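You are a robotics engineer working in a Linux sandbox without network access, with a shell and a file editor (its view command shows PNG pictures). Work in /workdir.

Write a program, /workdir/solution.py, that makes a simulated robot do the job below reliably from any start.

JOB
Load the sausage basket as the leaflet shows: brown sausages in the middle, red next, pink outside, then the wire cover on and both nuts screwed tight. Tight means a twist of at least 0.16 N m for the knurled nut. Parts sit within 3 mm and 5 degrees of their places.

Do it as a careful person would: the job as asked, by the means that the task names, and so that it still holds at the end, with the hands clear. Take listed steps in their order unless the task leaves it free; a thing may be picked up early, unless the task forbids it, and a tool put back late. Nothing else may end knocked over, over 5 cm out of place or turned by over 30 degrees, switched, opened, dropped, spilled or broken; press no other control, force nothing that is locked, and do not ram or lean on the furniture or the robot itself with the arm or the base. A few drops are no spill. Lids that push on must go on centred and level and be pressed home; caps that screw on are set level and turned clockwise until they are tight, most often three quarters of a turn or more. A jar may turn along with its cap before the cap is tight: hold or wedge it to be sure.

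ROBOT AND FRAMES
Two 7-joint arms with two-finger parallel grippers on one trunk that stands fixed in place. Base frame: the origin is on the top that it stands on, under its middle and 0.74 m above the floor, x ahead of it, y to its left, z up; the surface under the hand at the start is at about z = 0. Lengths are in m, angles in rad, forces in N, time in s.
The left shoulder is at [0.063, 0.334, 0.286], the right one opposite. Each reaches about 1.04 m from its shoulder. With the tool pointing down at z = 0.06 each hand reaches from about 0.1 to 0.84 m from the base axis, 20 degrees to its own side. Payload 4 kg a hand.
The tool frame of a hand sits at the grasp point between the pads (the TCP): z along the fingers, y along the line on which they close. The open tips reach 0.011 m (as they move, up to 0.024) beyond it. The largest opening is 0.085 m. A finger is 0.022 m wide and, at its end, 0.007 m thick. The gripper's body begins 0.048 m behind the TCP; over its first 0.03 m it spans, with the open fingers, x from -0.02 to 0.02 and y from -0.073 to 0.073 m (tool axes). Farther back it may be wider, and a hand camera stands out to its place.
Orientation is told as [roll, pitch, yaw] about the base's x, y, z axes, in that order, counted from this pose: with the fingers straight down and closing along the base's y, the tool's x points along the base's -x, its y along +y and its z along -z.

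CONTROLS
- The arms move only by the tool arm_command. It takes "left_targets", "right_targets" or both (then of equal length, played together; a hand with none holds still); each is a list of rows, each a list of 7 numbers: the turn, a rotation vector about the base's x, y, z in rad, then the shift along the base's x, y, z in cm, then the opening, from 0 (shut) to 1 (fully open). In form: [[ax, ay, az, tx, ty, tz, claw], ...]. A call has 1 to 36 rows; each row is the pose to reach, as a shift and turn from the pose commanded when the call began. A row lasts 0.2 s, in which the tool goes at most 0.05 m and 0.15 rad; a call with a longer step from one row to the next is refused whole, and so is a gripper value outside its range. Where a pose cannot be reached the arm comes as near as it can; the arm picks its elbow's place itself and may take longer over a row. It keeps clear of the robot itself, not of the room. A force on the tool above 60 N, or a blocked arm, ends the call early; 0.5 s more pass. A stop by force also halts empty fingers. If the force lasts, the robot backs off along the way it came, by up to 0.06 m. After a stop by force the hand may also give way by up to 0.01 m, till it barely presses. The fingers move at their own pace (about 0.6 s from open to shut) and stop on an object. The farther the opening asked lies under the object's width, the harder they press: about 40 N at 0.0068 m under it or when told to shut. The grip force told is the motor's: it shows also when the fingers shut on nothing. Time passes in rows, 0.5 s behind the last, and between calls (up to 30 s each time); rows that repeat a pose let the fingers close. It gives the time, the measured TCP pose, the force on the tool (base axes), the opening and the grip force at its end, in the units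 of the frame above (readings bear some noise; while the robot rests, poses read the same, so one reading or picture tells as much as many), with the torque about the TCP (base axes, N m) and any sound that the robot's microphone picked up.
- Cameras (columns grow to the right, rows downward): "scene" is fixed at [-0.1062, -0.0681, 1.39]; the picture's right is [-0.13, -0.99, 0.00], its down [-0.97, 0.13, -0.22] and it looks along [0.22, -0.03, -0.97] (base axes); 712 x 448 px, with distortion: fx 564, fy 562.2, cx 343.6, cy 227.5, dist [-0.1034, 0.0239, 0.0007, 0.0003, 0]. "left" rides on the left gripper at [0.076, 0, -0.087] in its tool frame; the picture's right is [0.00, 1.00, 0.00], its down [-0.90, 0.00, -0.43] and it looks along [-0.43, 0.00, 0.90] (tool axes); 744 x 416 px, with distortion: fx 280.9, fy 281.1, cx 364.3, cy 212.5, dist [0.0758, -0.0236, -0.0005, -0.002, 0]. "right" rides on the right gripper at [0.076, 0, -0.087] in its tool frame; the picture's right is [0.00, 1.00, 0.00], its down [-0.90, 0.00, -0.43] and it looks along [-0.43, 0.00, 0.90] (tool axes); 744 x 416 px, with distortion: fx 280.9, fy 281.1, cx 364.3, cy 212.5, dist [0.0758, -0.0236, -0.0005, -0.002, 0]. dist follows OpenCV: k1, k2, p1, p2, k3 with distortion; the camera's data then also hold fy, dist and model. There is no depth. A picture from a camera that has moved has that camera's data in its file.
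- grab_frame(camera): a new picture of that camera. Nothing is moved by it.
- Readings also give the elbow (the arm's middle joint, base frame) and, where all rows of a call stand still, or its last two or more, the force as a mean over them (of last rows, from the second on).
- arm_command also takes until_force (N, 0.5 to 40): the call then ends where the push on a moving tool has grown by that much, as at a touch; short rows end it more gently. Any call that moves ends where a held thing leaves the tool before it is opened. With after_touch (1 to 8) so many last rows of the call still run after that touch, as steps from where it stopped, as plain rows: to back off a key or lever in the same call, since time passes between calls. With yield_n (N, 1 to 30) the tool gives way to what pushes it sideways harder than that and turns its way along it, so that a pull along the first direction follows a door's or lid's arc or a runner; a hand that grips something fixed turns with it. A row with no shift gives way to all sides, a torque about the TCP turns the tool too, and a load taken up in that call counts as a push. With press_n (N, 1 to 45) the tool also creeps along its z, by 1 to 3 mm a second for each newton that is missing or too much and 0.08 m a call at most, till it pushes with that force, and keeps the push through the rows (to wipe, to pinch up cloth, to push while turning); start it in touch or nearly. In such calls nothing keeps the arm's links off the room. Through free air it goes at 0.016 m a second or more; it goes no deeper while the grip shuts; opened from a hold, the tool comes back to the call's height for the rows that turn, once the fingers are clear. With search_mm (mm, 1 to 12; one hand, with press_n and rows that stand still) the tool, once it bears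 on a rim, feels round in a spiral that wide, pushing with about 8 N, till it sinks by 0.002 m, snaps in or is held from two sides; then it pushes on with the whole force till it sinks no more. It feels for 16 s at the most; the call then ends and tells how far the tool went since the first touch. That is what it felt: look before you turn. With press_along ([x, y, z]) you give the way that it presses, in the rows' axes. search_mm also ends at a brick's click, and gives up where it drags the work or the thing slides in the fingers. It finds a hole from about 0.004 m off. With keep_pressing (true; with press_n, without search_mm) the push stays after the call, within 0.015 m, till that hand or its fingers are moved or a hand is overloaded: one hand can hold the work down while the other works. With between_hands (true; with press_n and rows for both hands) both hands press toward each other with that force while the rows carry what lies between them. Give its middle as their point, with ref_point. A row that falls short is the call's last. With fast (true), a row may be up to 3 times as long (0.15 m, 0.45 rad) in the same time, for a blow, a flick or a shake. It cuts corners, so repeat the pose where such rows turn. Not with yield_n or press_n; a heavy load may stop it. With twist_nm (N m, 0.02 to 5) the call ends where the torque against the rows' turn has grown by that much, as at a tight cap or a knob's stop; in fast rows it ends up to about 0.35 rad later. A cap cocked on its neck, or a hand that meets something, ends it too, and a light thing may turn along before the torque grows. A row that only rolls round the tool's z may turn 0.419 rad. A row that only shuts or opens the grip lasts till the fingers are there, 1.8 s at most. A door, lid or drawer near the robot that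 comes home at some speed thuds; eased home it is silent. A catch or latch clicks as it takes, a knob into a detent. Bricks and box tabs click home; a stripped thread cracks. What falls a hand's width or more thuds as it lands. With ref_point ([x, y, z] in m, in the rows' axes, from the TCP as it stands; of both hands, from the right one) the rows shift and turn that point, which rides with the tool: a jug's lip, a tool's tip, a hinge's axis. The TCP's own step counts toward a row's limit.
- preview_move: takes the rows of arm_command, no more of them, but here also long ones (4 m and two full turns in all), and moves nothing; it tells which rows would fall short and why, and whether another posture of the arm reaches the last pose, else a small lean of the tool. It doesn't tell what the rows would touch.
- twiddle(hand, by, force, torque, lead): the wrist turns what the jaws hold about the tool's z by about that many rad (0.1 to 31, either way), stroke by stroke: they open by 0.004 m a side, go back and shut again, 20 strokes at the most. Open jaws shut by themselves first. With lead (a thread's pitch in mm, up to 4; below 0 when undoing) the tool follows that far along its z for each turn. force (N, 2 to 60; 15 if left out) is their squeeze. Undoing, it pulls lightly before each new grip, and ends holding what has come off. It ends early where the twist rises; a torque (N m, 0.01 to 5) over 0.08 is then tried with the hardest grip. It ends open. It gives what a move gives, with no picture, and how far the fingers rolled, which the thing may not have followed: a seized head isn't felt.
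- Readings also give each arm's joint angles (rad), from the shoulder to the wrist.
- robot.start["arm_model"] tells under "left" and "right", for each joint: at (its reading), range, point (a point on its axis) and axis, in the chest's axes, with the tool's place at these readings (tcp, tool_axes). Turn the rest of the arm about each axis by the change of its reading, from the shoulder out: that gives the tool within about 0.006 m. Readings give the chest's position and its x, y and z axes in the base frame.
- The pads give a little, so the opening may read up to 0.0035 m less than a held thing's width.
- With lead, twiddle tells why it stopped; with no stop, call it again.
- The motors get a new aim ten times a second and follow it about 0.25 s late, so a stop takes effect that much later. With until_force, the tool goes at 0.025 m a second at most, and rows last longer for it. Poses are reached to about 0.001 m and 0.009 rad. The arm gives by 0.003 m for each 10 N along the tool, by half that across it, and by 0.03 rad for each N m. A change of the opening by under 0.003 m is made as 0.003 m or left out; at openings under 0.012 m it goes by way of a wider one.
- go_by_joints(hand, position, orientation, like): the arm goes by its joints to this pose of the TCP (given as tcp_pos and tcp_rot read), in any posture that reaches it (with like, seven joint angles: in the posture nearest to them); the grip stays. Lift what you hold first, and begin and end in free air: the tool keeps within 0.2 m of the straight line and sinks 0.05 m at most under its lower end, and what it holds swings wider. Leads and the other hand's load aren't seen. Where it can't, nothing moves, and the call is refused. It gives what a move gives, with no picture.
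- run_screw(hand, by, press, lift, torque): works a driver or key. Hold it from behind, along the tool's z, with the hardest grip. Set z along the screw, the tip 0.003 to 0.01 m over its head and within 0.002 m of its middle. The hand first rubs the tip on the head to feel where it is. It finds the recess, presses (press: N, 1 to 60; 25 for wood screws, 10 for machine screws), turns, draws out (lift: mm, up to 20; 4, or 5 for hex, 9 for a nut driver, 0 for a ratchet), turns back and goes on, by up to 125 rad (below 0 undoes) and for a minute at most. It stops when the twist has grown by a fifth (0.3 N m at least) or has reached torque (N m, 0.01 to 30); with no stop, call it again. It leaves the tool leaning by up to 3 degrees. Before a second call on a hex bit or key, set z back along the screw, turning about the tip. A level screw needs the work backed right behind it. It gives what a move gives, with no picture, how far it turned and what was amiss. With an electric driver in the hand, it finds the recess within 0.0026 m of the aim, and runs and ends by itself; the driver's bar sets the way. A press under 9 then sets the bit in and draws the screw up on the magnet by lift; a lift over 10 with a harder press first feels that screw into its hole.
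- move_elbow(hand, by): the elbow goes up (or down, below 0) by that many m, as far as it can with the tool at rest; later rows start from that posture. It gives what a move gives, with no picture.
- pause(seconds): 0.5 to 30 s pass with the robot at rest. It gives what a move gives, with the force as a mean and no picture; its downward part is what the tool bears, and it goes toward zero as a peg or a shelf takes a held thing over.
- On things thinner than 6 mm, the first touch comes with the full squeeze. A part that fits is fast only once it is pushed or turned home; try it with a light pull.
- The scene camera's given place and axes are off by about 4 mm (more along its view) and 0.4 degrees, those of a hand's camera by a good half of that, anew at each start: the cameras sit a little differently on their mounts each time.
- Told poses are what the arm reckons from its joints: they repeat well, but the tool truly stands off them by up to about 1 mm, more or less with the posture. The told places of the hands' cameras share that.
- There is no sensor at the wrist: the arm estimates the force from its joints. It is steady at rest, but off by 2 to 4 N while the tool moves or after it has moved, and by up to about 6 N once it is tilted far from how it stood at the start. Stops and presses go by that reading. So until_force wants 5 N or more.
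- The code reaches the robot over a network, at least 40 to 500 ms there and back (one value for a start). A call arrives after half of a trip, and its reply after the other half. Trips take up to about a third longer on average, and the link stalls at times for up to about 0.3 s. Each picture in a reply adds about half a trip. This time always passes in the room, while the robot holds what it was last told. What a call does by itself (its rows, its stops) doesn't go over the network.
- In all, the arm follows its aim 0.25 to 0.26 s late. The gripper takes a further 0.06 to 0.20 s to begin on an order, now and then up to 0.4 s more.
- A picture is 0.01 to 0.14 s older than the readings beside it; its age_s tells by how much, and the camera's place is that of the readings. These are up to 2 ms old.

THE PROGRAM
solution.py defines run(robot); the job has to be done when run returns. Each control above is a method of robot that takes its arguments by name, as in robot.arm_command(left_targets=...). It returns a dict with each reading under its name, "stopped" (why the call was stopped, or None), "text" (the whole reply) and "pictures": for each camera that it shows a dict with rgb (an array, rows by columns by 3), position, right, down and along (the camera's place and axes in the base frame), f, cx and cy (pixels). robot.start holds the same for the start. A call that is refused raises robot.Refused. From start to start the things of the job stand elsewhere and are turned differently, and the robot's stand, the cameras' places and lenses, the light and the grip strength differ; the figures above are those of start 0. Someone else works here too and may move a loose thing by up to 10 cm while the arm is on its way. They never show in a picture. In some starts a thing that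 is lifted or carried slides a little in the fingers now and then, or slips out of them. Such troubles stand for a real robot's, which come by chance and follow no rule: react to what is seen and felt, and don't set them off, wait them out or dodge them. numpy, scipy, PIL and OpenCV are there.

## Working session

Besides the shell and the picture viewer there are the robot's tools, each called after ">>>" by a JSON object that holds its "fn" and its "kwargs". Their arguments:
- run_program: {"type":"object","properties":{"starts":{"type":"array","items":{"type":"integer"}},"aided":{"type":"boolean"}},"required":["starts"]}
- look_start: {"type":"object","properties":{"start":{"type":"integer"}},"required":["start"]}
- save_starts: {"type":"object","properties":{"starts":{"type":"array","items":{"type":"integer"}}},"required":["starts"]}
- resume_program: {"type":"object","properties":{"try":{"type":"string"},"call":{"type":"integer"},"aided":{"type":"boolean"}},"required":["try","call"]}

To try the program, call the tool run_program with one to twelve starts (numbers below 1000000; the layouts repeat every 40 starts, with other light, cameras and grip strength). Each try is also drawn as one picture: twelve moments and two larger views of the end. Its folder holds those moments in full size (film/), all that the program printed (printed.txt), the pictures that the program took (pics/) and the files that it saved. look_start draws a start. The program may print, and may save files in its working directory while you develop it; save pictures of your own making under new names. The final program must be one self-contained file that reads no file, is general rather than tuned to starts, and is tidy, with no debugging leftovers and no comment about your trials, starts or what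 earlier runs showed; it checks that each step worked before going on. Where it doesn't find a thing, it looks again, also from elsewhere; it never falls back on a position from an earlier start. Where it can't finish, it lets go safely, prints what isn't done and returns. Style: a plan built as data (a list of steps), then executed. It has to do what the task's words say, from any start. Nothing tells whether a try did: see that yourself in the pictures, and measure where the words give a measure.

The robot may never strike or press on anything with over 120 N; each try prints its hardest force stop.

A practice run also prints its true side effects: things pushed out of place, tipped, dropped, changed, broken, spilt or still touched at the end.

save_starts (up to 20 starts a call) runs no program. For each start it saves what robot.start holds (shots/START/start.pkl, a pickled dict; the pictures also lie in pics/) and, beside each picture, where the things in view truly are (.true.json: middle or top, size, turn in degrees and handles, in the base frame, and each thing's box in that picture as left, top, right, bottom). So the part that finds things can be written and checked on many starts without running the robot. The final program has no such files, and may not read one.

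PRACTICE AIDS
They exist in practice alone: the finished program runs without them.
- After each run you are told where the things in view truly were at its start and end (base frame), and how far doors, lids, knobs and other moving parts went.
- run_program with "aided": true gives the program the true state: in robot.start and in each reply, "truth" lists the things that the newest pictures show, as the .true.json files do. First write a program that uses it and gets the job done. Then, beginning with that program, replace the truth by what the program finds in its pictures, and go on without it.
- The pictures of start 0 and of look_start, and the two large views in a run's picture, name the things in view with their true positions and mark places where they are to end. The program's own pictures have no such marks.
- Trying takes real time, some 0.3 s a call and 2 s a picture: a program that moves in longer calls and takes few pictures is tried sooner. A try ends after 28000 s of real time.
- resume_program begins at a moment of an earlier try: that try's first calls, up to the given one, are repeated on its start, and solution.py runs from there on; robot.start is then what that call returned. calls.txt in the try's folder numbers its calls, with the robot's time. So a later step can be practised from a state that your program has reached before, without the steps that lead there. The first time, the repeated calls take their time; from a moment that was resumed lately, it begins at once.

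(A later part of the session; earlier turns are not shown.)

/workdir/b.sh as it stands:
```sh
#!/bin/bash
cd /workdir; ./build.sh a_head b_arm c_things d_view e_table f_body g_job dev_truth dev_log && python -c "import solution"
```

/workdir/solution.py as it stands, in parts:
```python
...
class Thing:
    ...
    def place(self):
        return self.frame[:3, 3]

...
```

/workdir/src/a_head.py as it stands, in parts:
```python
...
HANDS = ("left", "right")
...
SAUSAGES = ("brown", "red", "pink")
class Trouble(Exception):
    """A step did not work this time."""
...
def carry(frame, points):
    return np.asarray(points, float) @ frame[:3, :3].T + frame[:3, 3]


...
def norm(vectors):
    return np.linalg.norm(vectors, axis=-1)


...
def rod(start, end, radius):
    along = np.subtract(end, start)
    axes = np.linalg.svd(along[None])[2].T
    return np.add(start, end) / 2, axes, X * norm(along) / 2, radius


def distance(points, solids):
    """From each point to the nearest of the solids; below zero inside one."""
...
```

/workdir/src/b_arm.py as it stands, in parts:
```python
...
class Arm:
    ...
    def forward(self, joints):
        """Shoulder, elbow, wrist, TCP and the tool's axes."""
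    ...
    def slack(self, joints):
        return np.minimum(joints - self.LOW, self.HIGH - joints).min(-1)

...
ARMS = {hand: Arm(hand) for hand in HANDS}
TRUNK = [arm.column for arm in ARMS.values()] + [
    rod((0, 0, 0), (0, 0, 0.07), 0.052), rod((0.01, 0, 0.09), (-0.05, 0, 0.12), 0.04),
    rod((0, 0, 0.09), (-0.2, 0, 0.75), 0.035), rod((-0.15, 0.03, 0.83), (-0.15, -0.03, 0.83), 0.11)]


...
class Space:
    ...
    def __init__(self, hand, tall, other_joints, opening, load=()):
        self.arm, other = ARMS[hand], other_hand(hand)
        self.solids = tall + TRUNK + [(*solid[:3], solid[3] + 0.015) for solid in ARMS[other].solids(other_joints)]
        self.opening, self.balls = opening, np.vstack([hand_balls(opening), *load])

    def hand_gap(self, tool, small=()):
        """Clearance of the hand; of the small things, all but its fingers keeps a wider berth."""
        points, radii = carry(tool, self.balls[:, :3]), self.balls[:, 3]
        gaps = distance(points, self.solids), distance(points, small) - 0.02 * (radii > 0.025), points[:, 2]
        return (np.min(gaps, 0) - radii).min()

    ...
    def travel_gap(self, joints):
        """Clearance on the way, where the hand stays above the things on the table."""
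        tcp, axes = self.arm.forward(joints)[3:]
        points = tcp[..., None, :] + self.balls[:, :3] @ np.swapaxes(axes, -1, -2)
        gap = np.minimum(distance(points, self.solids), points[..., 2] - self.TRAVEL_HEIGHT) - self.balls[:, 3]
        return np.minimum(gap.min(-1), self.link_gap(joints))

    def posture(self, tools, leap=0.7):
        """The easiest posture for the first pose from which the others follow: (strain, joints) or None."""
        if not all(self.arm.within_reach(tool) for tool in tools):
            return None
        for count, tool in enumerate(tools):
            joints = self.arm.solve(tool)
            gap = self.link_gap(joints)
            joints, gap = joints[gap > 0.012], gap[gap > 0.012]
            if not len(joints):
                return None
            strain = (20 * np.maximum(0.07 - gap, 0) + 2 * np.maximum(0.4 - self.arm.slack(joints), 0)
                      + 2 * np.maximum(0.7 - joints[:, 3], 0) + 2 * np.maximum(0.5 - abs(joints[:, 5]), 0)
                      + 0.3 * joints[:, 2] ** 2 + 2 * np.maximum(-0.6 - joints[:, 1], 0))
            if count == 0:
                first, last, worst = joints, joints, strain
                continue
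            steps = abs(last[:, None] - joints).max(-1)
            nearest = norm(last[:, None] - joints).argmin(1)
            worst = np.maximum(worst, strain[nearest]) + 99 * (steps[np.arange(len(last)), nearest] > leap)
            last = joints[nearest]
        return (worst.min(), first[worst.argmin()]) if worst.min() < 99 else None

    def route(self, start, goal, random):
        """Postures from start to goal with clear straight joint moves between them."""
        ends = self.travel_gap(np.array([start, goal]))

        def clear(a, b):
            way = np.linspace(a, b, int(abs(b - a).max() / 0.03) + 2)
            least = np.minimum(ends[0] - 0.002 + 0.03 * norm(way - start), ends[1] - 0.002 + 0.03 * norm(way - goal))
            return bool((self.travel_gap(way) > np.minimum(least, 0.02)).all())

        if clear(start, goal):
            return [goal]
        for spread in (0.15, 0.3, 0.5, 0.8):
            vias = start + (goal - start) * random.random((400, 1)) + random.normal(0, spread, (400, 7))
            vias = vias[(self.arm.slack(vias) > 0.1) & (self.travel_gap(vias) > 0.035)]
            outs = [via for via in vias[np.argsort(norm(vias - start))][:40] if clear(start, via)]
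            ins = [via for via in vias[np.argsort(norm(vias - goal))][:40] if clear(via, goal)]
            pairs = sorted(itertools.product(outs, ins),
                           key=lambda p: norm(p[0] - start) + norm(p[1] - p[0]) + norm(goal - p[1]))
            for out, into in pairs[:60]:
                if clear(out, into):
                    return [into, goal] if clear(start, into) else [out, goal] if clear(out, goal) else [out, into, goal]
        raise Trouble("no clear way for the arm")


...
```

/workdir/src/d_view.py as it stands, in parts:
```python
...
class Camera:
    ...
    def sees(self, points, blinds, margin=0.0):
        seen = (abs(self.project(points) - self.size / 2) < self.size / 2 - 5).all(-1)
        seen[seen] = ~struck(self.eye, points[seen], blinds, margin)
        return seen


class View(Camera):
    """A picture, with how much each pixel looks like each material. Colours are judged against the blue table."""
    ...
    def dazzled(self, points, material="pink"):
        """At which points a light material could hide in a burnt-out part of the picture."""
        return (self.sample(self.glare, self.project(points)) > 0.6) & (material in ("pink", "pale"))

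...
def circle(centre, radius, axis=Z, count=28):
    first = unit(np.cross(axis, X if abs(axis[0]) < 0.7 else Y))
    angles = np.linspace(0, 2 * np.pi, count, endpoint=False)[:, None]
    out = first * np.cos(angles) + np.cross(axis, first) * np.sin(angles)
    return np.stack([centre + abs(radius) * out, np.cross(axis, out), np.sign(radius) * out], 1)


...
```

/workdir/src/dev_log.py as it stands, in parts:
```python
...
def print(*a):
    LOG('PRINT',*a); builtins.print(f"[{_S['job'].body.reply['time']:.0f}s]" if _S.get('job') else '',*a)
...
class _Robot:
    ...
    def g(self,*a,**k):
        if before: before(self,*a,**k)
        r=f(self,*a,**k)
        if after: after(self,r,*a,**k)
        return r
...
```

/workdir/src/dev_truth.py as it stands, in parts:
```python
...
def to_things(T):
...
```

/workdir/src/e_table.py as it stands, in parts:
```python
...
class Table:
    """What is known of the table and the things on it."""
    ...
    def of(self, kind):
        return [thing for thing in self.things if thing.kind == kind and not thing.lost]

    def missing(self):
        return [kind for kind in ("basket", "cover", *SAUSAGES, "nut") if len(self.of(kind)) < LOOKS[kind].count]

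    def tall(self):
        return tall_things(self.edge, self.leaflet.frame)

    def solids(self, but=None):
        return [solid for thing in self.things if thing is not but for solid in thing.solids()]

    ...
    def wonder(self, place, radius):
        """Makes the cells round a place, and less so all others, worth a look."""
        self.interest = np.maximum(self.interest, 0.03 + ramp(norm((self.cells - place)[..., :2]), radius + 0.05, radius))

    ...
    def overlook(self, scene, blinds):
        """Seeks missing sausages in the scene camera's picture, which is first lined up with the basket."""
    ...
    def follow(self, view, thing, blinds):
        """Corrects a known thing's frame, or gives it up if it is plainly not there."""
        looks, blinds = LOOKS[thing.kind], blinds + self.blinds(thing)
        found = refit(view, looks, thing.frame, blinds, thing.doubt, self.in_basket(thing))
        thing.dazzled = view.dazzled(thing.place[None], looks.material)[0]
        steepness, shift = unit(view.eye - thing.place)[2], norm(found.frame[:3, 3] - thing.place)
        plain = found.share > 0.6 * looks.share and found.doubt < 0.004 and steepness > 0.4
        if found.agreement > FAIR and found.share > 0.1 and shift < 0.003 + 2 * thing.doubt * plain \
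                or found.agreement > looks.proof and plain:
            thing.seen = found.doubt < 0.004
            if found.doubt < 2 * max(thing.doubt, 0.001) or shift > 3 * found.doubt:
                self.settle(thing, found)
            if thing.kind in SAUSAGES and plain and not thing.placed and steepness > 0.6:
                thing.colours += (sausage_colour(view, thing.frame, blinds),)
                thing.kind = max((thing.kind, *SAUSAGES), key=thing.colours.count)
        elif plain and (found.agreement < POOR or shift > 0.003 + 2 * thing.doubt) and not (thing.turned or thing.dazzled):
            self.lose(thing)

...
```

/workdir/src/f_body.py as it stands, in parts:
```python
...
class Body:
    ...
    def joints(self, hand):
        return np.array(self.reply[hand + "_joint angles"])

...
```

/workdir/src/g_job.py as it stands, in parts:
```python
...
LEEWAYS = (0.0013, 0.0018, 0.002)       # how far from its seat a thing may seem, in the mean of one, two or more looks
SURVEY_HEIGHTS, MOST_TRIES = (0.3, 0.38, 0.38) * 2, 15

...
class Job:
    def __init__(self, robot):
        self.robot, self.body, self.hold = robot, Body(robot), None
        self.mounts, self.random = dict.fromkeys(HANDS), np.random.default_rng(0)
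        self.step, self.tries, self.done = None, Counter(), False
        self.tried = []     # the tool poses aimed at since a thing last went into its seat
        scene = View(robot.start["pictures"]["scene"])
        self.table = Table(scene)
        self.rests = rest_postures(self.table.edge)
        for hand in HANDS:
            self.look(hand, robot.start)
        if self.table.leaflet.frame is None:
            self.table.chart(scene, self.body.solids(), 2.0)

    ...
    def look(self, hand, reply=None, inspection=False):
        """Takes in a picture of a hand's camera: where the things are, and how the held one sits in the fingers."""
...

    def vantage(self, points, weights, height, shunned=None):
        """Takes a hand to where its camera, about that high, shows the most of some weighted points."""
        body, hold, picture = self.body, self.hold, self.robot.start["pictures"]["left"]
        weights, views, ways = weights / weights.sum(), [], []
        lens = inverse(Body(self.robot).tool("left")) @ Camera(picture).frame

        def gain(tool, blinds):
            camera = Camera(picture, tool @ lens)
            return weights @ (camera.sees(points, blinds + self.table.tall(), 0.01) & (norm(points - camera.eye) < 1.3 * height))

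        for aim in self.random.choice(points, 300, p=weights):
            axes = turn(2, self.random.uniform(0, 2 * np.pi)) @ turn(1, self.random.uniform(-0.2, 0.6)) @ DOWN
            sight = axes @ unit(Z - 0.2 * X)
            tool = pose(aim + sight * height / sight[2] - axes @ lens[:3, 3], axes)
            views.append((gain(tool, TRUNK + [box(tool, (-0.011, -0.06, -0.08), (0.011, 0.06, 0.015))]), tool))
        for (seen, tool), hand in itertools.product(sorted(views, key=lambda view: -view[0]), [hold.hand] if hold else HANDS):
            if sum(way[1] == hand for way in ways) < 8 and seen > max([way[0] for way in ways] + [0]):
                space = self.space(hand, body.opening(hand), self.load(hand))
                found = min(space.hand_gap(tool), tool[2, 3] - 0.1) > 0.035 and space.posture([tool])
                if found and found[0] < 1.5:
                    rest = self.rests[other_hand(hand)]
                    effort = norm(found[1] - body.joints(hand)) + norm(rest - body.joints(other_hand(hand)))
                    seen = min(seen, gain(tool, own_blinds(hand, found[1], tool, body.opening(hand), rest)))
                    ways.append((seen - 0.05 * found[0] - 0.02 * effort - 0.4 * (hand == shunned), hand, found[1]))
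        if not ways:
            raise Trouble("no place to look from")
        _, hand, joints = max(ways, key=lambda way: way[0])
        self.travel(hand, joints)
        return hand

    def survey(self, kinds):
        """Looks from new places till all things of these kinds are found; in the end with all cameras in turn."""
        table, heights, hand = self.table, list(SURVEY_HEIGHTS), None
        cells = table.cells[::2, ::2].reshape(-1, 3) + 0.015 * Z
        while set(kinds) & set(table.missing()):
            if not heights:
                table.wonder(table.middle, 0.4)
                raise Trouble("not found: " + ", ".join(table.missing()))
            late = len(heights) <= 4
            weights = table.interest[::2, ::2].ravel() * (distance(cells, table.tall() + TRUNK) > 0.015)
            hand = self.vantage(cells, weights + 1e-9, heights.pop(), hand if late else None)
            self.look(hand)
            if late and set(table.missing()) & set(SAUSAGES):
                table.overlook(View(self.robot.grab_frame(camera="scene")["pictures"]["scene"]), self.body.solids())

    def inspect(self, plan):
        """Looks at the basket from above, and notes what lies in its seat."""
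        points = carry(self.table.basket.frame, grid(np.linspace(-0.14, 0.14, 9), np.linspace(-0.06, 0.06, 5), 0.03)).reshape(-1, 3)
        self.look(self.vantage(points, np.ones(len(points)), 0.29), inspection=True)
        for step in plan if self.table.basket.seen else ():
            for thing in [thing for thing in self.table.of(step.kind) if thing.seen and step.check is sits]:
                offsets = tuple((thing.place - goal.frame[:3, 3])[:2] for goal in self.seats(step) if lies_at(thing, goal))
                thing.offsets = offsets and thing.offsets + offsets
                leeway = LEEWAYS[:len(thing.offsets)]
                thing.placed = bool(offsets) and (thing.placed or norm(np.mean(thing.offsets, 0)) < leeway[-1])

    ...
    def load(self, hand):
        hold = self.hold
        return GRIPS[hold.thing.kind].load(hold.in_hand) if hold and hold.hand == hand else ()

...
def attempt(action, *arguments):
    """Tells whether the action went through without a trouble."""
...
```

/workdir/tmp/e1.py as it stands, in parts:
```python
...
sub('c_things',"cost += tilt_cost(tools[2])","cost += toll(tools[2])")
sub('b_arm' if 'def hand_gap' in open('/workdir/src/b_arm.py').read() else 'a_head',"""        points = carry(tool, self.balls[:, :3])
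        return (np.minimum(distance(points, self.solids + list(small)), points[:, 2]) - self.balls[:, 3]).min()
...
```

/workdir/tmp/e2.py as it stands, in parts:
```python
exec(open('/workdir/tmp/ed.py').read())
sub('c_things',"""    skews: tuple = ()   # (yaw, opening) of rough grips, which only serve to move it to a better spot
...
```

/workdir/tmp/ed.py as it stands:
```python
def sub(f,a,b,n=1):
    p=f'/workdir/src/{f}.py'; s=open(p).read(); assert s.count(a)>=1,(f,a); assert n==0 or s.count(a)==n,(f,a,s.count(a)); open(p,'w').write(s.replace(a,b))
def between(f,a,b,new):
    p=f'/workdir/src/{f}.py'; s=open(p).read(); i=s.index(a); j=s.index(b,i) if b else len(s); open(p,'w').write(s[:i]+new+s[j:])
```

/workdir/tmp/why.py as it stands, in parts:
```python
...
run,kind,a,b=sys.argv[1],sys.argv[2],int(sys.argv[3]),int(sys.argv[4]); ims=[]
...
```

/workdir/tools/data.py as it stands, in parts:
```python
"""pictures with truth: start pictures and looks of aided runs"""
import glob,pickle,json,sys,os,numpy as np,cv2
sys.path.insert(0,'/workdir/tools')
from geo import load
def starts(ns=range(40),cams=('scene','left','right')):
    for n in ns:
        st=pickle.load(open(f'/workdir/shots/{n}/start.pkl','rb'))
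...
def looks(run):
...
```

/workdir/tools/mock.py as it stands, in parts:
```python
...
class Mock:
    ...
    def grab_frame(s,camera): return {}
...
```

```bash
cd /workdir; cat tmp/scn.py; cat tmp/why.py; ls shots | wc -l
```

```text
exec(open('/workdir/tools/lib.py').read())
# scene fallback: are the sausages found in the start's scene picture, and what do the resting arms hide?
for n in range(int(sys.argv[1]),40,2):
    st=pickle.load(open(f'/workdir/shots/{n}/start.pkl','rb')); r=next(starts([n],('scene',))); v=View(r['picture']); T=Table(v); truth,leaf=to_things(r['truth'])
    leaf=[l for l in leaf if l[1,3]<T.edge+0.8]; T.leaflet.frame=leaf[0] if leaf else None
    T.things=[t for t in truth if t.kind not in SAUSAGES]; bl=TRUNK+[s for h in HANDS for s in ARMS[h].solids(np.array(st[h+'_joint angles']))]
    T.overlook(v,bl); R=rest_postures(T.edge); rb=TRUNK+[s for h in HANDS for s in ARMS[h].solids(R[h])]
    out=[]
    for t in truth:
        if t.kind in SAUSAGES:
            P=carry(t.frame,np.outer(np.linspace(-.05,.05,5),X)); f=[u for u in T.of(t.kind) if norm(u.place-t.place)<0.03]
            out.append(t.kind[0]+(f'{norm(f[0].place-t.place)*1000:.0f}' if f else '-' if v.sees(P,bl).all() else 'h')+('' if v.sees(P,rb).all() else '(R)'))
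    false=[u.kind for u in T.things if u.kind in SAUSAGES and not any(t.kind==u.kind and norm(u.place-t.place)<0.03 for t in truth)]
    print(n,round(T.edge,2),*out,false or '')
"""why a true thing is not admitted in the looks of a run: why.py run kind first last"""
exec(open('/workdir/tools/lib.py').read())
run,kind,a,b=sys.argv[1],sys.argv[2],int(sys.argv[3]),int(sys.argv[4]); ims=[]
st=pickle.load(open(f'/workdir/runs/{run}/rec.pkl','rb'))[0][2]; T=Table(View(st['pictures']['scene']))
for r in recs(run):
    if not a<=r['i']<=b: continue
    things=to_things(r['truth'])[0]; v=r['view'](); L=LOOKS[kind]
    for t in things:
        if t.kind!=kind or t.place[2]>0.023 and kind in SAUSAGES: continue
        bl=r['bl']+[s for u in things if u is not t for s in u.blinds()]; m=refit(v,L,t.frame,bl)
        op=v.sees(T.cells+0.015*Z,r['bl'])&(norm(T.cells-v.eye)<0.62)&(unit(v.eye-T.cells)[...,2]>0.45)
        c=likely_frames(v,L,T.cells,op,L.planes[0],30); k=[i for i,f in enumerate(c) if norm((f[:3,3]-t.place)[:2])<0.02]
        print(r['i'],t.place*1000,f'd{norm(t.place-v.eye):.2f} a{m.agreement:.2f} s{m.share:.2f} doubt{m.doubt*1000:.1f}',kind in SAUSAGES and sausage_colour(v,m.frame,bl),'rank',k,len(c))
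        if m.share>0.7:
            p=v.project(t.place[None])[0].astype(int); w=int(np.clip(.07*281/norm(t.place-v.eye),10,200)); im=cv2.resize(zoom(r['picture']['rgb'],*(p-w),2*w,2*w,1,1),(200,200)); cv2.putText(im,str(r['i']),(2,14),0,0.5,(255,0,0),1)
            mat=(np.clip(np.atleast_3d(v.materials[L.material])[...,0],0,1)*255).astype(np.uint8); ims+=[im,cv2.resize(zoom(np.dstack([mat]*3),*(p-w),2*w,2*w,1,1),(200,200))]
sheet(ims[:24],6)
40
```

```bash
cd /workdir; export OMP_NUM_THREADS=1; cat > tmp/scn2.py <<'EOF'
exec(open('/workdir/tools/lib.py').read())
import glob
for f in sorted(glob.glob('/workdir/runs/03[15]_*/rec.pkl'))[int(sys.argv[1])::2]:
    st=pickle.load(open(f,'rb'))[0][2]; v=View(st['pictures']['scene']); T=Table(v); truth,leaf=to_things(st['truth'])
    leaf=[l for l in leaf if l[1,3]<T.edge+0.8]; T.leaflet.frame=leaf[0] if leaf else None
    T.things=[t for t in truth if t.kind not in SAUSAGES]; bl=TRUNK+[s for h in HANDS for s in ARMS[h].solids(np.array(st[h+'_joint angles']))]
    T.overlook(v,bl); out=[]
    for t in truth:
        if t.kind in SAUSAGES:
            P=carry(t.frame,np.outer(np.linspace(-.05,.05,5),X)); g=[u for u in T.of(t.kind) if norm(u.place-t.place)<0.03]
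            out.append(t.kind[0]+(f'{norm(g[0].place-t.place)*1000:.0f}' if g else '-' if v.sees(P,bl).all() else 'h'))
    false=[u.kind for u in T.things if u.kind in SAUSAGES and not any(t.kind==u.kind and norm(u.place-t.place)<0.03 for t in truth)]
    print(f.split('/')[3],*out,false or '')
EOF
python tmp/scn2.py 0 > tmp/o0 & python tmp/scn2.py 1 > tmp/o1; wait; cat tmp/o0 tmp/o1; python tmp/why.py 035_start50 pink 1 25 | grep '\[ *33'
```

```text
031_start1 p2 r2 b2 b2 r2 ph 
031_start29 p2 r1 b2 bh rh ph ['brown']
031_start36 p2 r1 b2 b1 r1 p2 
035_start43 ph r6 b2 b- r- p- 
035_start46 p4 r4 b4 b1 r1 p2 
035_start50 ph rh bh bh rh ph 
035_start52 p6 r1 b1 b4 r3 p3 
035_start55 p3 r3 b3 bh rh 
031_start25 ph r2 b3 b4 r3 p5 
031_start31 p5 r4 b4 b2 r1 p1 
031_start9 p- r6 b2 b- r4 p2 
035_start45 p1 r1 b1 b- r- p1 
035_start47 p1 r2 b2 bh rh ph 
035_start51 p2 r3 b3 bh rh p3 
035_start54 p2 r2 b2 b3 rh p4 
035_start56 p4 r9 b4 b- r- p1 
1 [334. 205.  20.] d0.45 a0.78 s1.00 doubt2.1 pink rank [9] 30
2 [334. 205.  20.] d0.43 a0.70 s1.00 doubt2.3 pink rank [4] 30
3 [334. 205.  20.] d0.52 a0.00 s0.00 doubt1000.0 None rank [] 21
4 [334. 205.  20.] d0.49 a0.00 s0.00 doubt1000.0 None rank [] 12
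5 [334. 205.  20.] d0.39 a0.58 s0.39 doubt2.5 None rank [22] 30
6 [334. 205.  20.] d0.36 a0.00 s0.00 doubt1000.0 None rank [] 18
7 [334. 205.  20.] d0.40 a0.80 s1.00 doubt2.1 pink rank [7] 30
8 [334. 205.  20.] d0.59 a0.00 s0.00 doubt1000.0 None rank [] 27
9 [334. 205.  20.] d0.59 a0.00 s0.00 doubt1000.0 None rank [] 20
10 [334. 205.  20.] d0.36 a0.85 s0.69 doubt2.2 pink rank [4] 28
11 [334. 205.  20.] d0.33 a0.00 s0.00 doubt1000.0 None rank [] 15
12 [334. 205.  20.] d0.39 a0.83 s1.00 doubt2.0 pink rank [7] 30
13 [334. 205.  20.] d0.23 a0.36 s0.65 doubt1.0 pink rank [10] 30
14 [334. 205.  20.] d0.16 a0.23 s0.92 doubt0.7 pink rank [3] 17
15 [334. 205.  20.] d0.32 a0.64 s0.55 doubt1.8 None rank [22] 30
16 [334. 205.  20.] d0.27 a0.00 s0.00 doubt1000.0 None rank [] 17
17 [334. 205.  20.] d0.43 a0.34 s0.81 doubt2.4 pink rank [28] 30
18 [334. 205.  20.] d0.60 a0.00 s0.00 doubt1000.0 None rank [] 30
19 [334. 205.  20.] d0.59 a0.00 s0.00 doubt1000.0 None rank [] 20
20 [334. 205.  20.] d0.42 a0.00 s0.00 doubt1000.0 None rank [] 30
21 [334. 205.  20.] d0.38 a0.00 s0.00 doubt1000.0 None rank [] 23
22 [334. 205.  20.] d0.42 a0.81 s0.47 doubt2.3 pink rank [6] 30
23 [334. 205.  20.] d0.40 a0.66 s0.69 doubt1.7 pink rank [12] 30
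24 [334. 205.  20.] d0.38 a0.77 s1.00 doubt1.6 pink rank [] 30
25 [334. 205.  20.] d0.81 a0.74 s0.74 doubt6.3 pink rank [] 0
```

View /workdir/tmp/g.png

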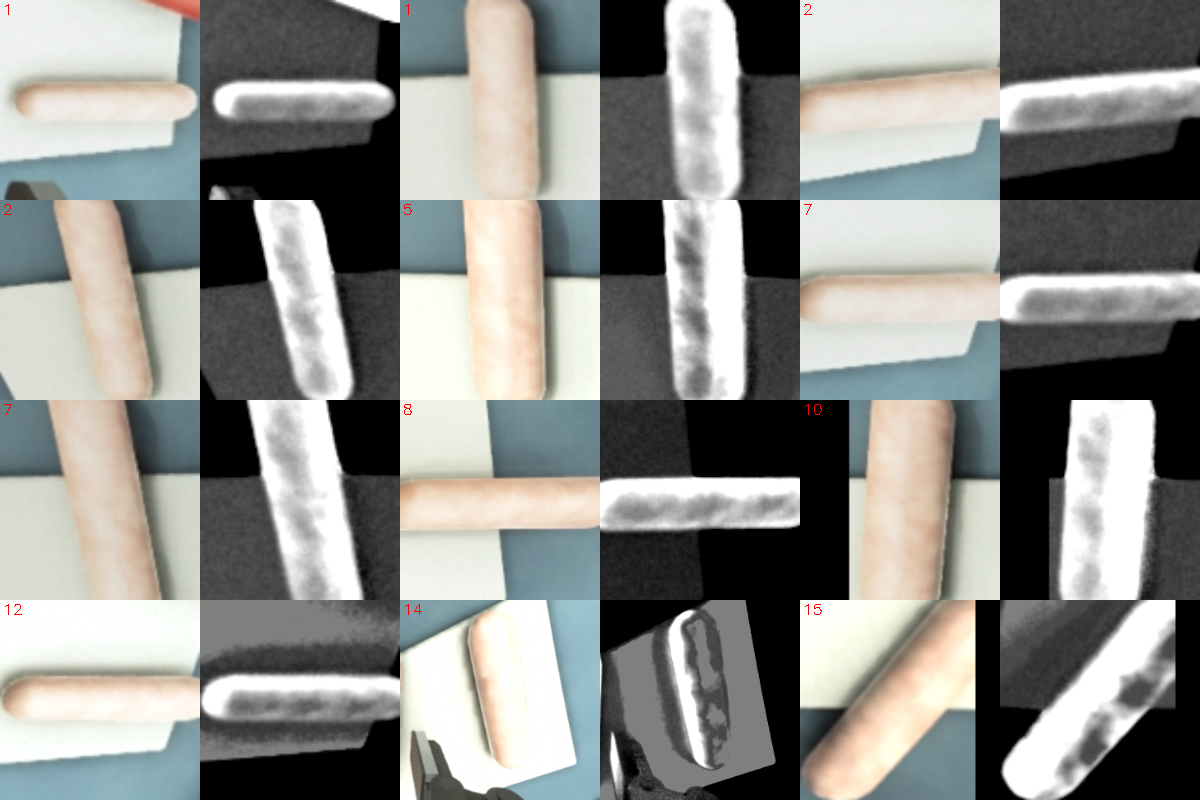

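```bash
cd /workdir; grep -n "body.solids()\|TRUNK" src/[a-g]_*.py | cut -c1-150; cat > tmp/e3.py <<'EOF'
exec(open('/workdir/tmp/ed.py').read())
A='b_arm' if 'def hand_gap' in open('/workdir/src/b_arm.py').read() else 'a_head'
sub(A,"""    rod((0, 0, 0.09), (-0.2, 0, 0.75), 0.035), rod((-0.15, 0.03, 0.83), (-0.15, -0.03, 0.83), 0.11)]
""","""    rod((0, 0, 0.09), (-0.2, 0, 0.75), 0.035)]
HEAD = rod((-0.15, 0.03, 0.83), (-0.15, -0.03, 0.83), 0.11)
""")
sub(A,"""        self.solids = tall + TRUNK + [(*solid[:3], solid[3] + 0.015) for solid in ARMS[other].solids(other_joints)]
""","""        self.solids = [*tall, *TRUNK, HEAD]
        self.solids += [(*solid[:3], solid[3] + 0.015) for solid in ARMS[other].solids(other_joints)]
""")
sub(A,"""                      + 0.3 * joints[:, 2] ** 2 + 2 * np.maximum(-0.6 - joints[:, 1], 0))""",
"""                      + 2 * np.maximum(abs(joints[:, 0]) - 1.7, 0) + 2 * np.maximum(-0.6 - joints[:, 1], 0)
                      + 0.3 * joints[:, 2] ** 2)""")
sub(A,"""            vias = vias[(self.arm.slack(vias) > 0.1) & (self.travel_gap(vias) > 0.035)]
""","""            downward = self.arm.forward(vias)[4][:, 2, 2] < -0.55
            vias = vias[downward & (self.arm.slack(vias) > 0.1) & (self.travel_gap(vias) > 0.035)]
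""")
sub(A,"self.random","self.random",0) if 0 else None
sub('e_table',"view.dazzled(thing.place[None], looks.material)[0]","view.dazzled(circle(thing.place, 0.022)[:, 0], looks.material).mean() > 0.15")
between('g_job',"    def survey","    def inspect",'''    def survey(self, kinds):
        """Looks from one station after another till all things of these kinds are found."""
        table = self.table
        for station in STATIONS:
            if set(kinds) & set(table.missing()):
                attempt(self.look_from, *station)
        if set(kinds) & set(table.missing()):
            table.wonder(table.middle, 0.4)
            raise Trouble("not found: " + ", ".join(table.missing()))

    def look_from(self, height, hands):
        """Looks with one of the hands at what is least known of the table; without hands, with the scene camera."""
        table, body = self.table, self.body
        if hands:
            cells = table.cells[::2, ::2].reshape(-1, 3) + 0.015 * Z
            weights = table.interest[::2, ::2].ravel() * (distance(cells, table.tall() + TRUNK) > 0.015)
            self.look(self.vantage(cells, weights + 1e-9, height, hands))
        elif set(table.missing()) & set(SAUSAGES):
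            table.overlook(View(self.robot.grab_frame(camera="scene")["pictures"]["scene"]), body.solids())

''')
sub('g_job',"def vantage(self, points, weights, height, shunned=None):","def vantage(self, points, weights, height, hands=HANDS):")
sub('g_job',"[hold.hand] if hold else HANDS):","[hold.hand] if hold else hands):")
sub('g_job'," - 0.4 * (hand == shunned), hand",", hand")
sub('g_job',"SURVEY_HEIGHTS, MOST_TRIES = (0.3, 0.38, 0.38) * 2, 15","""STATIONS = ((0.38, HANDS), (0.38, HANDS), (None, ()), (0.3, ["left"]), (None, ()), (0.3, ["right"]), (None, ()),
            (0.38, HANDS), (0.22, HANDS))
MOST_TRIES = 15""")
EOF
python tmp/e3.py; ./b.sh; python tmp/scn2.py 0 | grep 50
```

```text
src/b_arm.py:94:TRUNK = [arm.column for arm in ARMS.values()] + [
src/b_arm.py:111:        self.solids = tall + TRUNK + [(*solid[:3], solid[3] + 0.015) for solid in ARMS[other].solids(other_joints)]
src/e_table.py:330:        solids, spots = self.solids(thing) + TRUNK + self.tall(), []
src/f_body.py:26:        return TRUNK + [solid for hand in HANDS for solid in ARMS[hand].solids(self.joints(hand))]
src/g_job.py:32:            self.table.chart(scene, self.body.solids(), 2.0)
src/g_job.py:67:            views.append((gain(tool, TRUNK + [box(tool, (-0.011, -0.06, -0.08), (0.011, 0.06, 0.015))]), tool))
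src/g_job.py:92:            weights = table.interest[::2, ::2].ravel() * (distance(cells, table.tall() + TRUNK) > 0.015)
src/g_job.py:96:                table.overlook(View(self.robot.grab_frame(camera="scene")["pictures"]["scene"]), self.body.solids())
src/g_job.py:382:        body, solids = self.body, self.table.solids(sausage) + self.table.tall() + TRUNK
src/g_job.py:473:    return finger_blinds(tool, opening) + TRUNK + ARMS[hand].solids(joints)[:2] + ARMS[other_hand(hand)].solids(other_joints)
035_start50 p2 r2 b1 bh rh p2 
```

>>> {"fn": "run_program", "kwargs": {"starts": [50,57,58,59,60,61,62,64,66,67], "aided": true}}

```text
start 50: the program ran to its end; ended at 958 s after 381 calls; force stops 0; side effects: none; picture: runs/036_start50/film.png
truly, at the start (base frame, m): sausage basket middle [0.257, -0.082, 0.026], turned -94.0 degrees; pork sausage middle [0.334, 0.205, 0.02], turned -6.0 degrees; chorizo sausage middle [0.26, 0.222, 0.02], turned 154.0 degrees; beef sausage middle [0.082, -0.126, 0.012], turned -28.0 degrees; beef sausage middle [0.401, -0.332, 0.012], turned -18.0 degrees; chorizo sausage middle [0.451, -0.321, 0.012], turned -157.0 degrees; pork sausage middle [0.193, -0.302, 0.02], turned 72.0 degrees; wire cover middle [0.442, -0.059, 0.022], turned -88.0 degrees; knurled nut middle [0.436, 0.141, 0.008], turned -97.0 degrees; knurled nut middle [0.46, -0.226, 0.008], turned -89.0 degrees; leaflet middle [0.613, -0.09, 0.133], turned -89.0 degrees; meat board middle [0.282, 0.188, 0.004], turned -90.0 degrees; courgette slice middle [0.406, 0.328, 0.022], turned -130.0 degrees; corn wheel middle [0.33, 0.328, 0.023], turned 110.0 degrees; meat board middle [0.273, -0.324, 0.004], turned -94.0 degrees; onion slice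 middle [0.254, 0.328, 0.02], turned -10.0 degrees
truly, at the end (base frame, m): sausage basket middle [0.257, -0.081, 0.026], turned -94.0 degrees; pork sausage middle [0.25, -0.176, 0.026], turned 86.0 degrees; chorizo sausage middle [0.26, -0.024, 0.026], turned 86.0 degrees; beef sausage middle [0.256, -0.1, 0.026], turned -94.0 degrees; beef sausage middle [0.259, -0.063, 0.026], turned -94.0 degrees; chorizo sausage middle [0.251, -0.139, 0.026], turned 86.0 degrees; pork sausage middle [0.262, 0.013, 0.026], turned 86.0 degrees; wire cover middle [0.257, -0.081, 0.061], turned -94.0 degrees; knurled nut middle [0.266, 0.046, 0.051], turned -151.0 degrees; knurled nut middle [0.248, -0.208, 0.051], turned 148.0 degrees
[197s] stopped in row 4 (left hand): the held thing left the tool; the commanded pose is now the measured one
[198s] the red is not in the fingers
[958s] looks 60 cpu 62

start 57: the program ran to its end; ended at 906 s after 373 calls; force stops 0; side effects: none; picture: runs/036_start57/film.png
truly, at the start (base frame, m): sausage basket middle [0.26, -0.078, 0.026], turned -92.0 degrees; pork sausage middle [0.403, 0.232, 0.017], turned -125.0 degrees; chorizo sausage middle [0.075, 0.174, 0.012], turned -141.0 degrees; beef sausage middle [0.28, 0.191, 0.02], turned -104.0 degrees; beef sausage middle [0.374, -0.346, 0.02], turned 133.0 degrees; chorizo sausage middle [0.295, -0.332, 0.02], turned -6.0 degrees; pork sausage middle [0.209, -0.342, 0.02], turned -117.0 degrees; wire cover middle [0.414, -0.09, 0.022], turned -84.0 degrees; knurled nut middle [0.435, 0.157, 0.008], turned 28.0 degrees; knurled nut middle [0.128, -0.088, 0.008], turned 161.0 degrees; leaflet middle [0.603, -0.008, 0.133], turned -92.0 degrees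; meat board middle [0.295, -0.332, 0.004], turned -96.0 degrees; meat board middle [0.299, 0.188, 0.004], turned -88.0 degrees
truly, at the end (base frame, m): sausage basket middle [0.26, -0.078, 0.026], turned -92.0 degrees; pork sausage middle [0.263, 0.016, 0.026], turned -92.0 degrees; chorizo sausage middle [0.261, -0.021, 0.026], turned 89.0 degrees; beef sausage middle [0.26, -0.059, 0.026], turned 88.0 degrees; beef sausage middle [0.26, -0.098, 0.026], turned 88.0 degrees; chorizo sausage middle [0.258, -0.136, 0.026], turned -92.0 degrees; pork sausage middle [0.256, -0.173, 0.026], turned -92.0 degrees; wire cover middle [0.259, -0.079, 0.061], turned -92.0 degrees; knurled nut middle [0.256, -0.205, 0.051], turned 153.0 degrees; knurled nut middle [0.264, 0.049, 0.051], turned 171.0 degrees
[169s] stopped (right hand): the held thing left the tool; the commanded pose is now the measured one
[171s] the red is not in the fingers
[906s] looks 60 cpu 72

start 58: the program ran to its end; ended at 1016 s after 389 calls; force stops 0; side effects: none; picture: runs/036_start58/film.png
truly, at the start (base frame, m): sausage basket middle [0.242, -0.075, 0.026], turned -89.0 degrees; pork sausage middle [0.345, 0.202, 0.02], turned -14.0 degrees; chorizo sausage middle [0.086, 0.201, 0.012], turned 170.0 degrees; beef sausage middle [0.295, 0.157, 0.02], turned -2.0 degrees; beef sausage middle [0.313, -0.305, 0.02], turned 17.0 degrees; chorizo sausage middle [0.224, -0.311, 0.02], turned 2.0 degrees; pork sausage middle [0.062, -0.21, 0.012], turned 72.0 degrees; wire cover middle [0.415, -0.07, 0.022], turned -90.0 degrees; knurled nut middle [0.262, 0.257, 0.008], turned -93.0 degrees; knurled nut middle [0.432, -0.273, 0.008], turned -39.0 degrees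; leaflet middle [0.599, -0.028, 0.133], turned -86.0 degrees; meat board middle [0.295, 0.157, 0.004], turned -92.0 degrees; meat board middle [0.254, -0.318, 0.004], turned -78.0 degrees; corn wheel middle [0.33, 0.328, 0.023], turned 110.0 degrees; courgette slice middle [0.406, 0.328, 0.022], turned -130.0 degrees; onion slice middle [0.254, 0.328, 0.02], turned -10.0 degrees
truly, at the end (base frame, m): sausage basket middle [0.242, -0.076, 0.026], turned -89.0 degrees; pork sausage middle [0.241, 0.019, 0.026], turned 91.0 degrees; chorizo sausage middle [0.242, -0.019, 0.026], turned -89.0 degrees; beef sausage middle [0.242, -0.057, 0.026], turned 91.0 degrees; beef sausage middle [0.241, -0.095, 0.026], turned 91.0 degrees; chorizo sausage middle [0.243, -0.133, 0.026], turned -89.0 degrees; pork sausage middle [0.244, -0.171, 0.026], turned -89.0 degrees; wire cover middle [0.242, -0.076, 0.061], turned -89.0 degrees; knurled nut middle [0.24, 0.051, 0.051], turned -129.0 degrees; knurled nut middle [0.244, -0.203, 0.051], turned -122.0 degrees
[379s] stopped in row 4 (left hand): the held thing left the tool; the commanded pose is now the measured one
[380s] the cover is not in the fingers
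[1016s] looks 57 cpu 64

start 59: the program ran to its end; ended at 897 s after 378 calls; force stops 0; side effects: none; picture: runs/036_start59/film.png
truly, at the start (base frame, m): sausage basket middle [0.273, -0.38, 0.026], turned -90.0 degrees; pork sausage middle [0.482, -0.087, 0.012], turned -146.0 degrees; chorizo sausage middle [0.098, -0.102, 0.012], turned -163.0 degrees; beef sausage middle [0.296, -0.142, 0.02], turned -1.0 degrees; beef sausage middle [0.465, -0.659, 0.012], turned -180.0 degrees; chorizo sausage middle [0.293, -0.611, 0.02], turned 1.0 degrees; pork sausage middle [0.16, -0.581, 0.016], turned -108.0 degrees; wire cover middle [0.425, -0.376, 0.022], turned -87.0 degrees; knurled nut middle [0.086, -0.252, 0.008], turned 98.0 degrees; knurled nut middle [0.092, -0.449, 0.008], turned 64.0 degrees; courgette slice middle [0.406, 0.028, 0.022], turned -130.0 degrees; meat board middle [0.293, -0.611, 0.004], turned -89.0 degrees; corn wheel middle [0.406, 0.103, 0.023], turned -170.0 degrees; corn wheel middle [0.33, 0.028, 0.023], turned 110.0 degrees; leaflet middle [0.615, -0.374, 0.133], turned -89.0 degrees; meat board middle [0.296, -0.142, 0.004], turned -91.0 degrees
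truly, at the end (base frame, m): sausage basket middle [0.272, -0.379, 0.026], turned -90.0 degrees; pork sausage middle [0.273, -0.474, 0.026], turned 90.0 degrees; chorizo sausage middle [0.271, -0.322, 0.026], turned -90.0 degrees; beef sausage middle [0.273, -0.36, 0.026], turned -91.0 degrees; beef sausage middle [0.273, -0.398, 0.026], turned 90.0 degrees; chorizo sausage middle [0.273, -0.436, 0.026], turned -90.0 degrees; pork sausage middle [0.272, -0.284, 0.026], turned -91.0 degrees; wire cover middle [0.272, -0.379, 0.061], turned -90.0 degrees; knurled nut middle [0.272, -0.252, 0.051], turned 79.0 degrees; knurled nut middle [0.272, -0.506, 0.051], turned 102.0 degrees
[897s] looks 57 cpu 71

start 60: the program ran to its end; ended at 912 s after 373 calls; force stops 0; side effects: none; picture: runs/036_start60/film.png
truly, at the start (base frame, m): sausage basket middle [0.266, -0.059, 0.026], turned -83.0 degrees; pork sausage middle [0.5, 0.193, 0.012], turned -88.0 degrees; chorizo sausage middle [0.086, 0.168, 0.012], turned -170.0 degrees; beef sausage middle [0.301, 0.189, 0.02], turned 6.0 degrees; beef sausage middle [0.345, -0.308, 0.02], turned 5.0 degrees; chorizo sausage middle [0.401, -0.329, 0.012], turned 180.0 degrees; pork sausage middle [0.046, -0.18, 0.012], turned 31.0 degrees; wire cover middle [0.439, -0.08, 0.022], turned -94.0 degrees; knurled nut middle [0.457, 0.118, 0.008], turned -89.0 degrees; knurled nut middle [0.468, -0.319, 0.008], turned 26.0 degrees; leaflet middle [0.617, -0.06, 0.133], turned -90.0 degrees; meat board middle [0.285, -0.308, 0.004], turned -90.0 degrees; meat board middle [0.301, 0.189, 0.004], turned -84.0 degrees; courgette slice middle [0.406, 0.328, 0.022], turned -130.0 degrees
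truly, at the end (base frame, m): sausage basket middle [0.266, -0.059, 0.026], turned -83.0 degrees; pork sausage middle [0.276, -0.153, 0.026], turned 97.0 degrees; chorizo sausage middle [0.258, -0.003, 0.026], turned -83.0 degrees; beef sausage middle [0.264, -0.04, 0.026], turned 97.0 degrees; beef sausage middle [0.269, -0.078, 0.026], turned -83.0 degrees; chorizo sausage middle [0.273, -0.116, 0.026], turned 97.0 degrees; pork sausage middle [0.254, 0.034, 0.026], turned -83.0 degrees; wire cover middle [0.265, -0.059, 0.061], turned -83.0 degrees; knurled nut middle [0.25, 0.067, 0.051], turned -89.0 degrees; knurled nut middle [0.281, -0.185, 0.051], turned -51.0 degrees
[248s] the pink is not where it was
[912s] looks 59 cpu 75

start 61: the program ran to its end; ended at 912 s after 405 calls; force stops 0; side effects: none; picture: runs/036_start61/film.png
truly, at the start (base frame, m): sausage basket middle [0.221, -0.072, 0.026], turned -89.0 degrees; pork sausage middle [0.495, 0.202, 0.012], turned -127.0 degrees; chorizo sausage middle [0.055, 0.202, 0.012], turned -158.0 degrees; beef sausage middle [0.285, 0.186, 0.02], turned -1.0 degrees; beef sausage middle [0.328, -0.336, 0.02], turned -6.0 degrees; chorizo sausage middle [0.269, -0.324, 0.02], turned -11.0 degrees; pork sausage middle [0.134, -0.263, 0.012], turned 91.0 degrees; wire cover middle [0.394, -0.081, 0.022], turned -99.0 degrees; knurled nut middle [0.436, 0.093, 0.008], turned -162.0 degrees; knurled nut middle [0.444, -0.288, 0.008], turned 70.0 degrees; leaflet middle [0.601, -0.074, 0.133], turned -88.0 degrees; meat board middle [0.269, -0.324, 0.004], turned -101.0 degrees; meat board middle [0.285, 0.186, 0.004], turned -91.0 degrees; courgette slice middle [0.406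, 0.328, 0.022], turned -130.0 degrees; corn wheel middle [0.33, 0.328, 0.023], turned 110.0 degrees
truly, at the end (base frame, m): sausage basket middle [0.221, -0.075, 0.026], turned -88.0 degrees; pork sausage middle [0.219, 0.02, 0.026], turned -87.0 degrees; chorizo sausage middle [0.218, -0.018, 0.026], turned -88.0 degrees; beef sausage middle [0.221, -0.056, 0.026], turned 93.0 degrees; beef sausage middle [0.222, -0.094, 0.026], turned -88.0 degrees; chorizo sausage middle [0.224, -0.132, 0.026], turned -88.0 degrees; pork sausage middle [0.224, -0.17, 0.026], turned 92.0 degrees; wire cover middle [0.22, -0.075, 0.061], turned -88.0 degrees; knurled nut middle [0.216, 0.052, 0.051], turned -175.0 degrees; knurled nut middle [0.226, -0.202, 0.051], turned -65.0 degrees
[93s] no clear way for the arm
[93s] not found: cover
[912s] looks 61 cpu 77

start 62: the program ran to its end; ended at 955 s after 396 calls; force stops 0; side effects: none; picture: runs/036_start62/film.png
truly, at the start (base frame, m): sausage basket middle [0.214, -0.026, 0.026], turned -98.0 degrees; pork sausage middle [0.429, 0.283, 0.017], turned 48.0 degrees; chorizo sausage middle [0.21, 0.249, 0.017], turned -99.0 degrees; beef sausage middle [0.317, 0.248, 0.02], turned -3.0 degrees; beef sausage middle [0.302, -0.278, 0.02], turned 2.0 degrees; chorizo sausage middle [0.242, -0.275, 0.02], turned -3.0 degrees; pork sausage middle [0.018, -0.154, 0.012], turned -36.0 degrees; wire cover middle [0.365, -0.02, 0.022], turned -90.0 degrees; knurled nut middle [0.186, 0.18, 0.008], turned -96.0 degrees; knurled nut middle [0.375, -0.306, 0.008], turned -166.0 degrees; leaflet middle [0.555, -0.091, 0.133], turned -88.0 degrees; meat board middle [0.242, -0.275, 0.004],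 turned -93.0 degrees; meat board middle [0.317, 0.248, 0.004], turned -93.0 degrees; courgette slice middle [0.356, 0.378, 0.022], turned -130.0 degrees; corn wheel middle [0.28, 0.378, 0.023], turned 110.0 degrees
truly, at the end (base frame, m): sausage basket middle [0.215, -0.027, 0.026], turned -98.0 degrees; pork sausage middle [0.2, -0.12, 0.026], turned 82.0 degrees; chorizo sausage middle [0.224, 0.029, 0.026], turned -99.0 degrees; beef sausage middle [0.218, -0.008, 0.026], turned 81.0 degrees; beef sausage middle [0.213, -0.045, 0.026], turned -98.0 degrees; chorizo sausage middle [0.208, -0.083, 0.026], turned -99.0 degrees; pork sausage middle [0.229, 0.067, 0.026], turned -98.0 degrees; wire cover middle [0.215, -0.027, 0.061], turned -98.0 degrees; knurled nut middle [0.233, 0.099, 0.051], turned -134.0 degrees; knurled nut middle [0.197, -0.152, 0.051], turned 108.0 degrees
[165s] stopped in row 5 (right hand): the held thing left the tool; the commanded pose is now the measured one
[166s] the red is not in the fingers
[955s] looks 58 cpu 100

start 64: the program ran to its end; ended at 1063 s after 424 calls; force stops 0; side effects: none; picture: runs/036_start64/film.png
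truly, at the start (base frame, m): sausage basket middle [0.237, -0.074, 0.026], turned -97.0 degrees; pork sausage middle [0.394, 0.197, 0.018], turned -103.0 degrees; chorizo sausage middle [0.19, 0.152, 0.018], turned -73.0 degrees; beef sausage middle [0.292, 0.162, 0.02], turned -3.0 degrees; beef sausage middle [0.437, -0.308, 0.02], turned 7.0 degrees; chorizo sausage middle [0.377, -0.31, 0.02], turned 2.0 degrees; pork sausage middle [0.317, -0.313, 0.02], turned -3.0 degrees; wire cover middle [0.414, -0.072, 0.022], turned -90.0 degrees; knurled nut middle [0.107, 0.083, 0.008], turned 170.0 degrees; knurled nut middle [0.244, -0.338, 0.008], turned 159.0 degrees; leaflet middle [0.606, -0.073, 0.133], turned -89.0 degrees; meat board middle [0.377, -0.31, 0.004], turned -88.0 degrees; meat board middle [0.292, 0.162, 0.004], turned -93.0 degrees; courgette slice middle [0.406, 0.328, 0.022], turned -130.0 degrees
truly, at the end (base frame, m): sausage basket middle [0.236, -0.074, 0.026], turned -97.0 degrees; pork sausage middle [0.246, 0.021, 0.026], turned -97.0 degrees; chorizo sausage middle [0.241, -0.017, 0.026], turned -97.0 degrees; beef sausage middle [0.238, -0.055, 0.026], turned 84.0 degrees; beef sausage middle [0.235, -0.093, 0.026], turned -97.0 degrees; chorizo sausage middle [0.229, -0.131, 0.026], turned -97.0 degrees; pork sausage middle [0.225, -0.168, 0.026], turned -97.0 degrees; wire cover middle [0.236, -0.073, 0.061], turned 83.0 degrees; knurled nut middle [0.251, 0.052, 0.051], turned 135.0 degrees; knurled nut middle [0.221, -0.2, 0.051], turned 133.0 degrees
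[471s] set_down cover
[471s] no free spot for the cover
[1063s] looks 69 cpu 96

start 66: the program ran to its end; ended at 1075 s after 441 calls; force stops 0; side effects: none; picture: runs/036_start66/film.png
truly, at the start (base frame, m): sausage basket middle [0.26, -0.07, 0.026], turned -90.0 degrees; pork sausage middle [0.347, 0.249, 0.012], turned 42.0 degrees; chorizo sausage middle [0.135, 0.208, 0.02], turned 4.0 degrees; beef sausage middle [0.195, 0.206, 0.02], turned -1.0 degrees; beef sausage middle [0.314, -0.344, 0.02], turned 5.0 degrees; chorizo sausage middle [0.451, -0.363, 0.012], turned -120.0 degrees; pork sausage middle [0.134, -0.13, 0.012], turned -145.0 degrees; wire cover middle [0.422, -0.073, 0.022], turned -98.0 degrees; knurled nut middle [0.404, 0.237, 0.008], turned 168.0 degrees; knurled nut middle [0.477, -0.291, 0.008], turned 177.0 degrees; leaflet middle [0.614, -0.088, 0.133], turned -90.0 degrees; courgette slice middle [0.406, 0.328, 0.022], turned -130.0 degrees; corn wheel middle [0.33, 0.328, 0.023], turned 110.0 degrees; meat board middle [0.254, -0.345, 0.004], turned -90.0 degrees; meat board middle [0.195, 0.206, 0.004], turned -91.0 degrees; onion slice middle [0.254, 0.328, 0.02], turned -10.0 degrees
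truly, at the end (base frame, m): sausage basket middle [0.26, -0.07, 0.026], turned -89.0 degrees; pork sausage middle [0.256, 0.024, 0.026], turned 91.0 degrees; chorizo sausage middle [0.257, -0.014, 0.026], turned -167.0 degrees; beef sausage middle [0.26, -0.052, 0.026], turned 91.0 degrees; beef sausage middle [0.26, -0.089, 0.026], turned -89.0 degrees; chorizo sausage middle [0.259, -0.127, 0.026], turned 91.0 degrees; pork sausage middle [0.261, -0.165, 0.026], turned 91.0 degrees; wire cover middle [0.26, -0.071, 0.061], turned -89.0 degrees; knurled nut middle [0.262, -0.197, 0.051], turned 150.0 degrees; knurled nut middle [0.258, 0.057, 0.051], turned -119.0 degrees
[234s] stopped in row 4 (right hand): the held thing left the tool; the commanded pose is now the measured one
[235s] the red is not in the fingers
[278s] stopped in row 4 (right hand): the held thing left the tool; the commanded pose is now the measured one
[279s] the red is not in the fingers
[322s] go_by_joints was refused: it found no way there; nothing moved
[336s] stopped (left hand): the held thing left the tool; the commanded pose is now the measured one
[337s] the red is not in the fingers
[598s] the nut is not where it was
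[1075s] looks 71 cpu 89

start 67: the program ran to its end; ended at 1465 s after 521 calls; force stops 0; side effects: none; picture: runs/036_start67/film.png
truly, at the start (base frame, m): sausage basket middle [0.247, -0.275, 0.026], turned -88.0 degrees; pork sausage middle [0.349, 0.045, 0.019], turned 99.0 degrees; chorizo sausage middle [0.088, -0.077, 0.012], turned -131.0 degrees; beef sausage middle [0.265, -0.022, 0.02], turned 12.0 degrees; beef sausage middle [0.398, -0.481, 0.012], turned -11.0 degrees; chorizo sausage middle [0.301, -0.553, 0.02], turned -171.0 degrees; pork sausage middle [0.172, -0.544, 0.02], turned 54.0 degrees; wire cover middle [0.396, -0.268, 0.022], turned -92.0 degrees; knurled nut middle [0.447, 0.022, 0.008], turned 96.0 degrees; knurled nut middle [0.397, -0.575, 0.008], turned 64.0 degrees; meat board middle [0.253, -0.507, 0.004], turned -85.0 degrees; courgette slice middle [0.406, 0.128, 0.022], turned -130.0 degrees; corn wheel middle [0.33, 0.128, 0.023], turned 110.0 degrees; meat board middle [0.265, -0.022, 0.004], turned -78.0 degrees; onion slice middle [0.254, 0.128, 0.02], turned -10.0 degrees; corn wheel middle [0.406, 0.203, 0.023], turned -170.0 degrees
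truly, at the end (base frame, m): sausage basket middle [0.247, -0.274, 0.026], turned -88.0 degrees; pork sausage middle [0.244, -0.18, 0.026], turned -88.0 degrees; chorizo sausage middle [0.244, -0.216, 0.026], turned -88.0 degrees; beef sausage middle [0.246, -0.255, 0.026], turned 92.0 degrees; beef sausage middle [0.247, -0.293, 0.026], turned -88.0 degrees; chorizo sausage middle [0.247, -0.331, 0.026], turned 92.0 degrees; pork sausage middle [0.25, -0.368, 0.026], turned 92.0 degrees; wire cover middle [0.247, -0.274, 0.061], turned -88.0 degrees; knurled nut middle [0.243, -0.147, 0.051], turned -133.0 degrees; knurled nut middle [0.25, -0.401, 0.051], turned 3.0 degrees
[536s] stopped (left hand): the held thing left the tool; the commanded pose is now the measured one
[538s] the nut is not in the fingers
[548s] relay nut
[578s] stopped in row 5 (left hand): the held thing left the tool; the commanded pose is now the measured one
[580s] the nut is not in the fingers
[594s] relay nut
[616s] the nut is not where it was
[636s] relay nut
[687s] set_down nut
[717s] relay nut
[750s] the nut is not where it was
[766s] relay nut
[797s] set_down nut
[826s] relay nut
[865s] set_down nut
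[874s] stopped (left hand): the held thing left the tool; the commanded pose is now the measured one
[875s] the nut is not in the fingers
[1464s] looks 85 cpu 184
```

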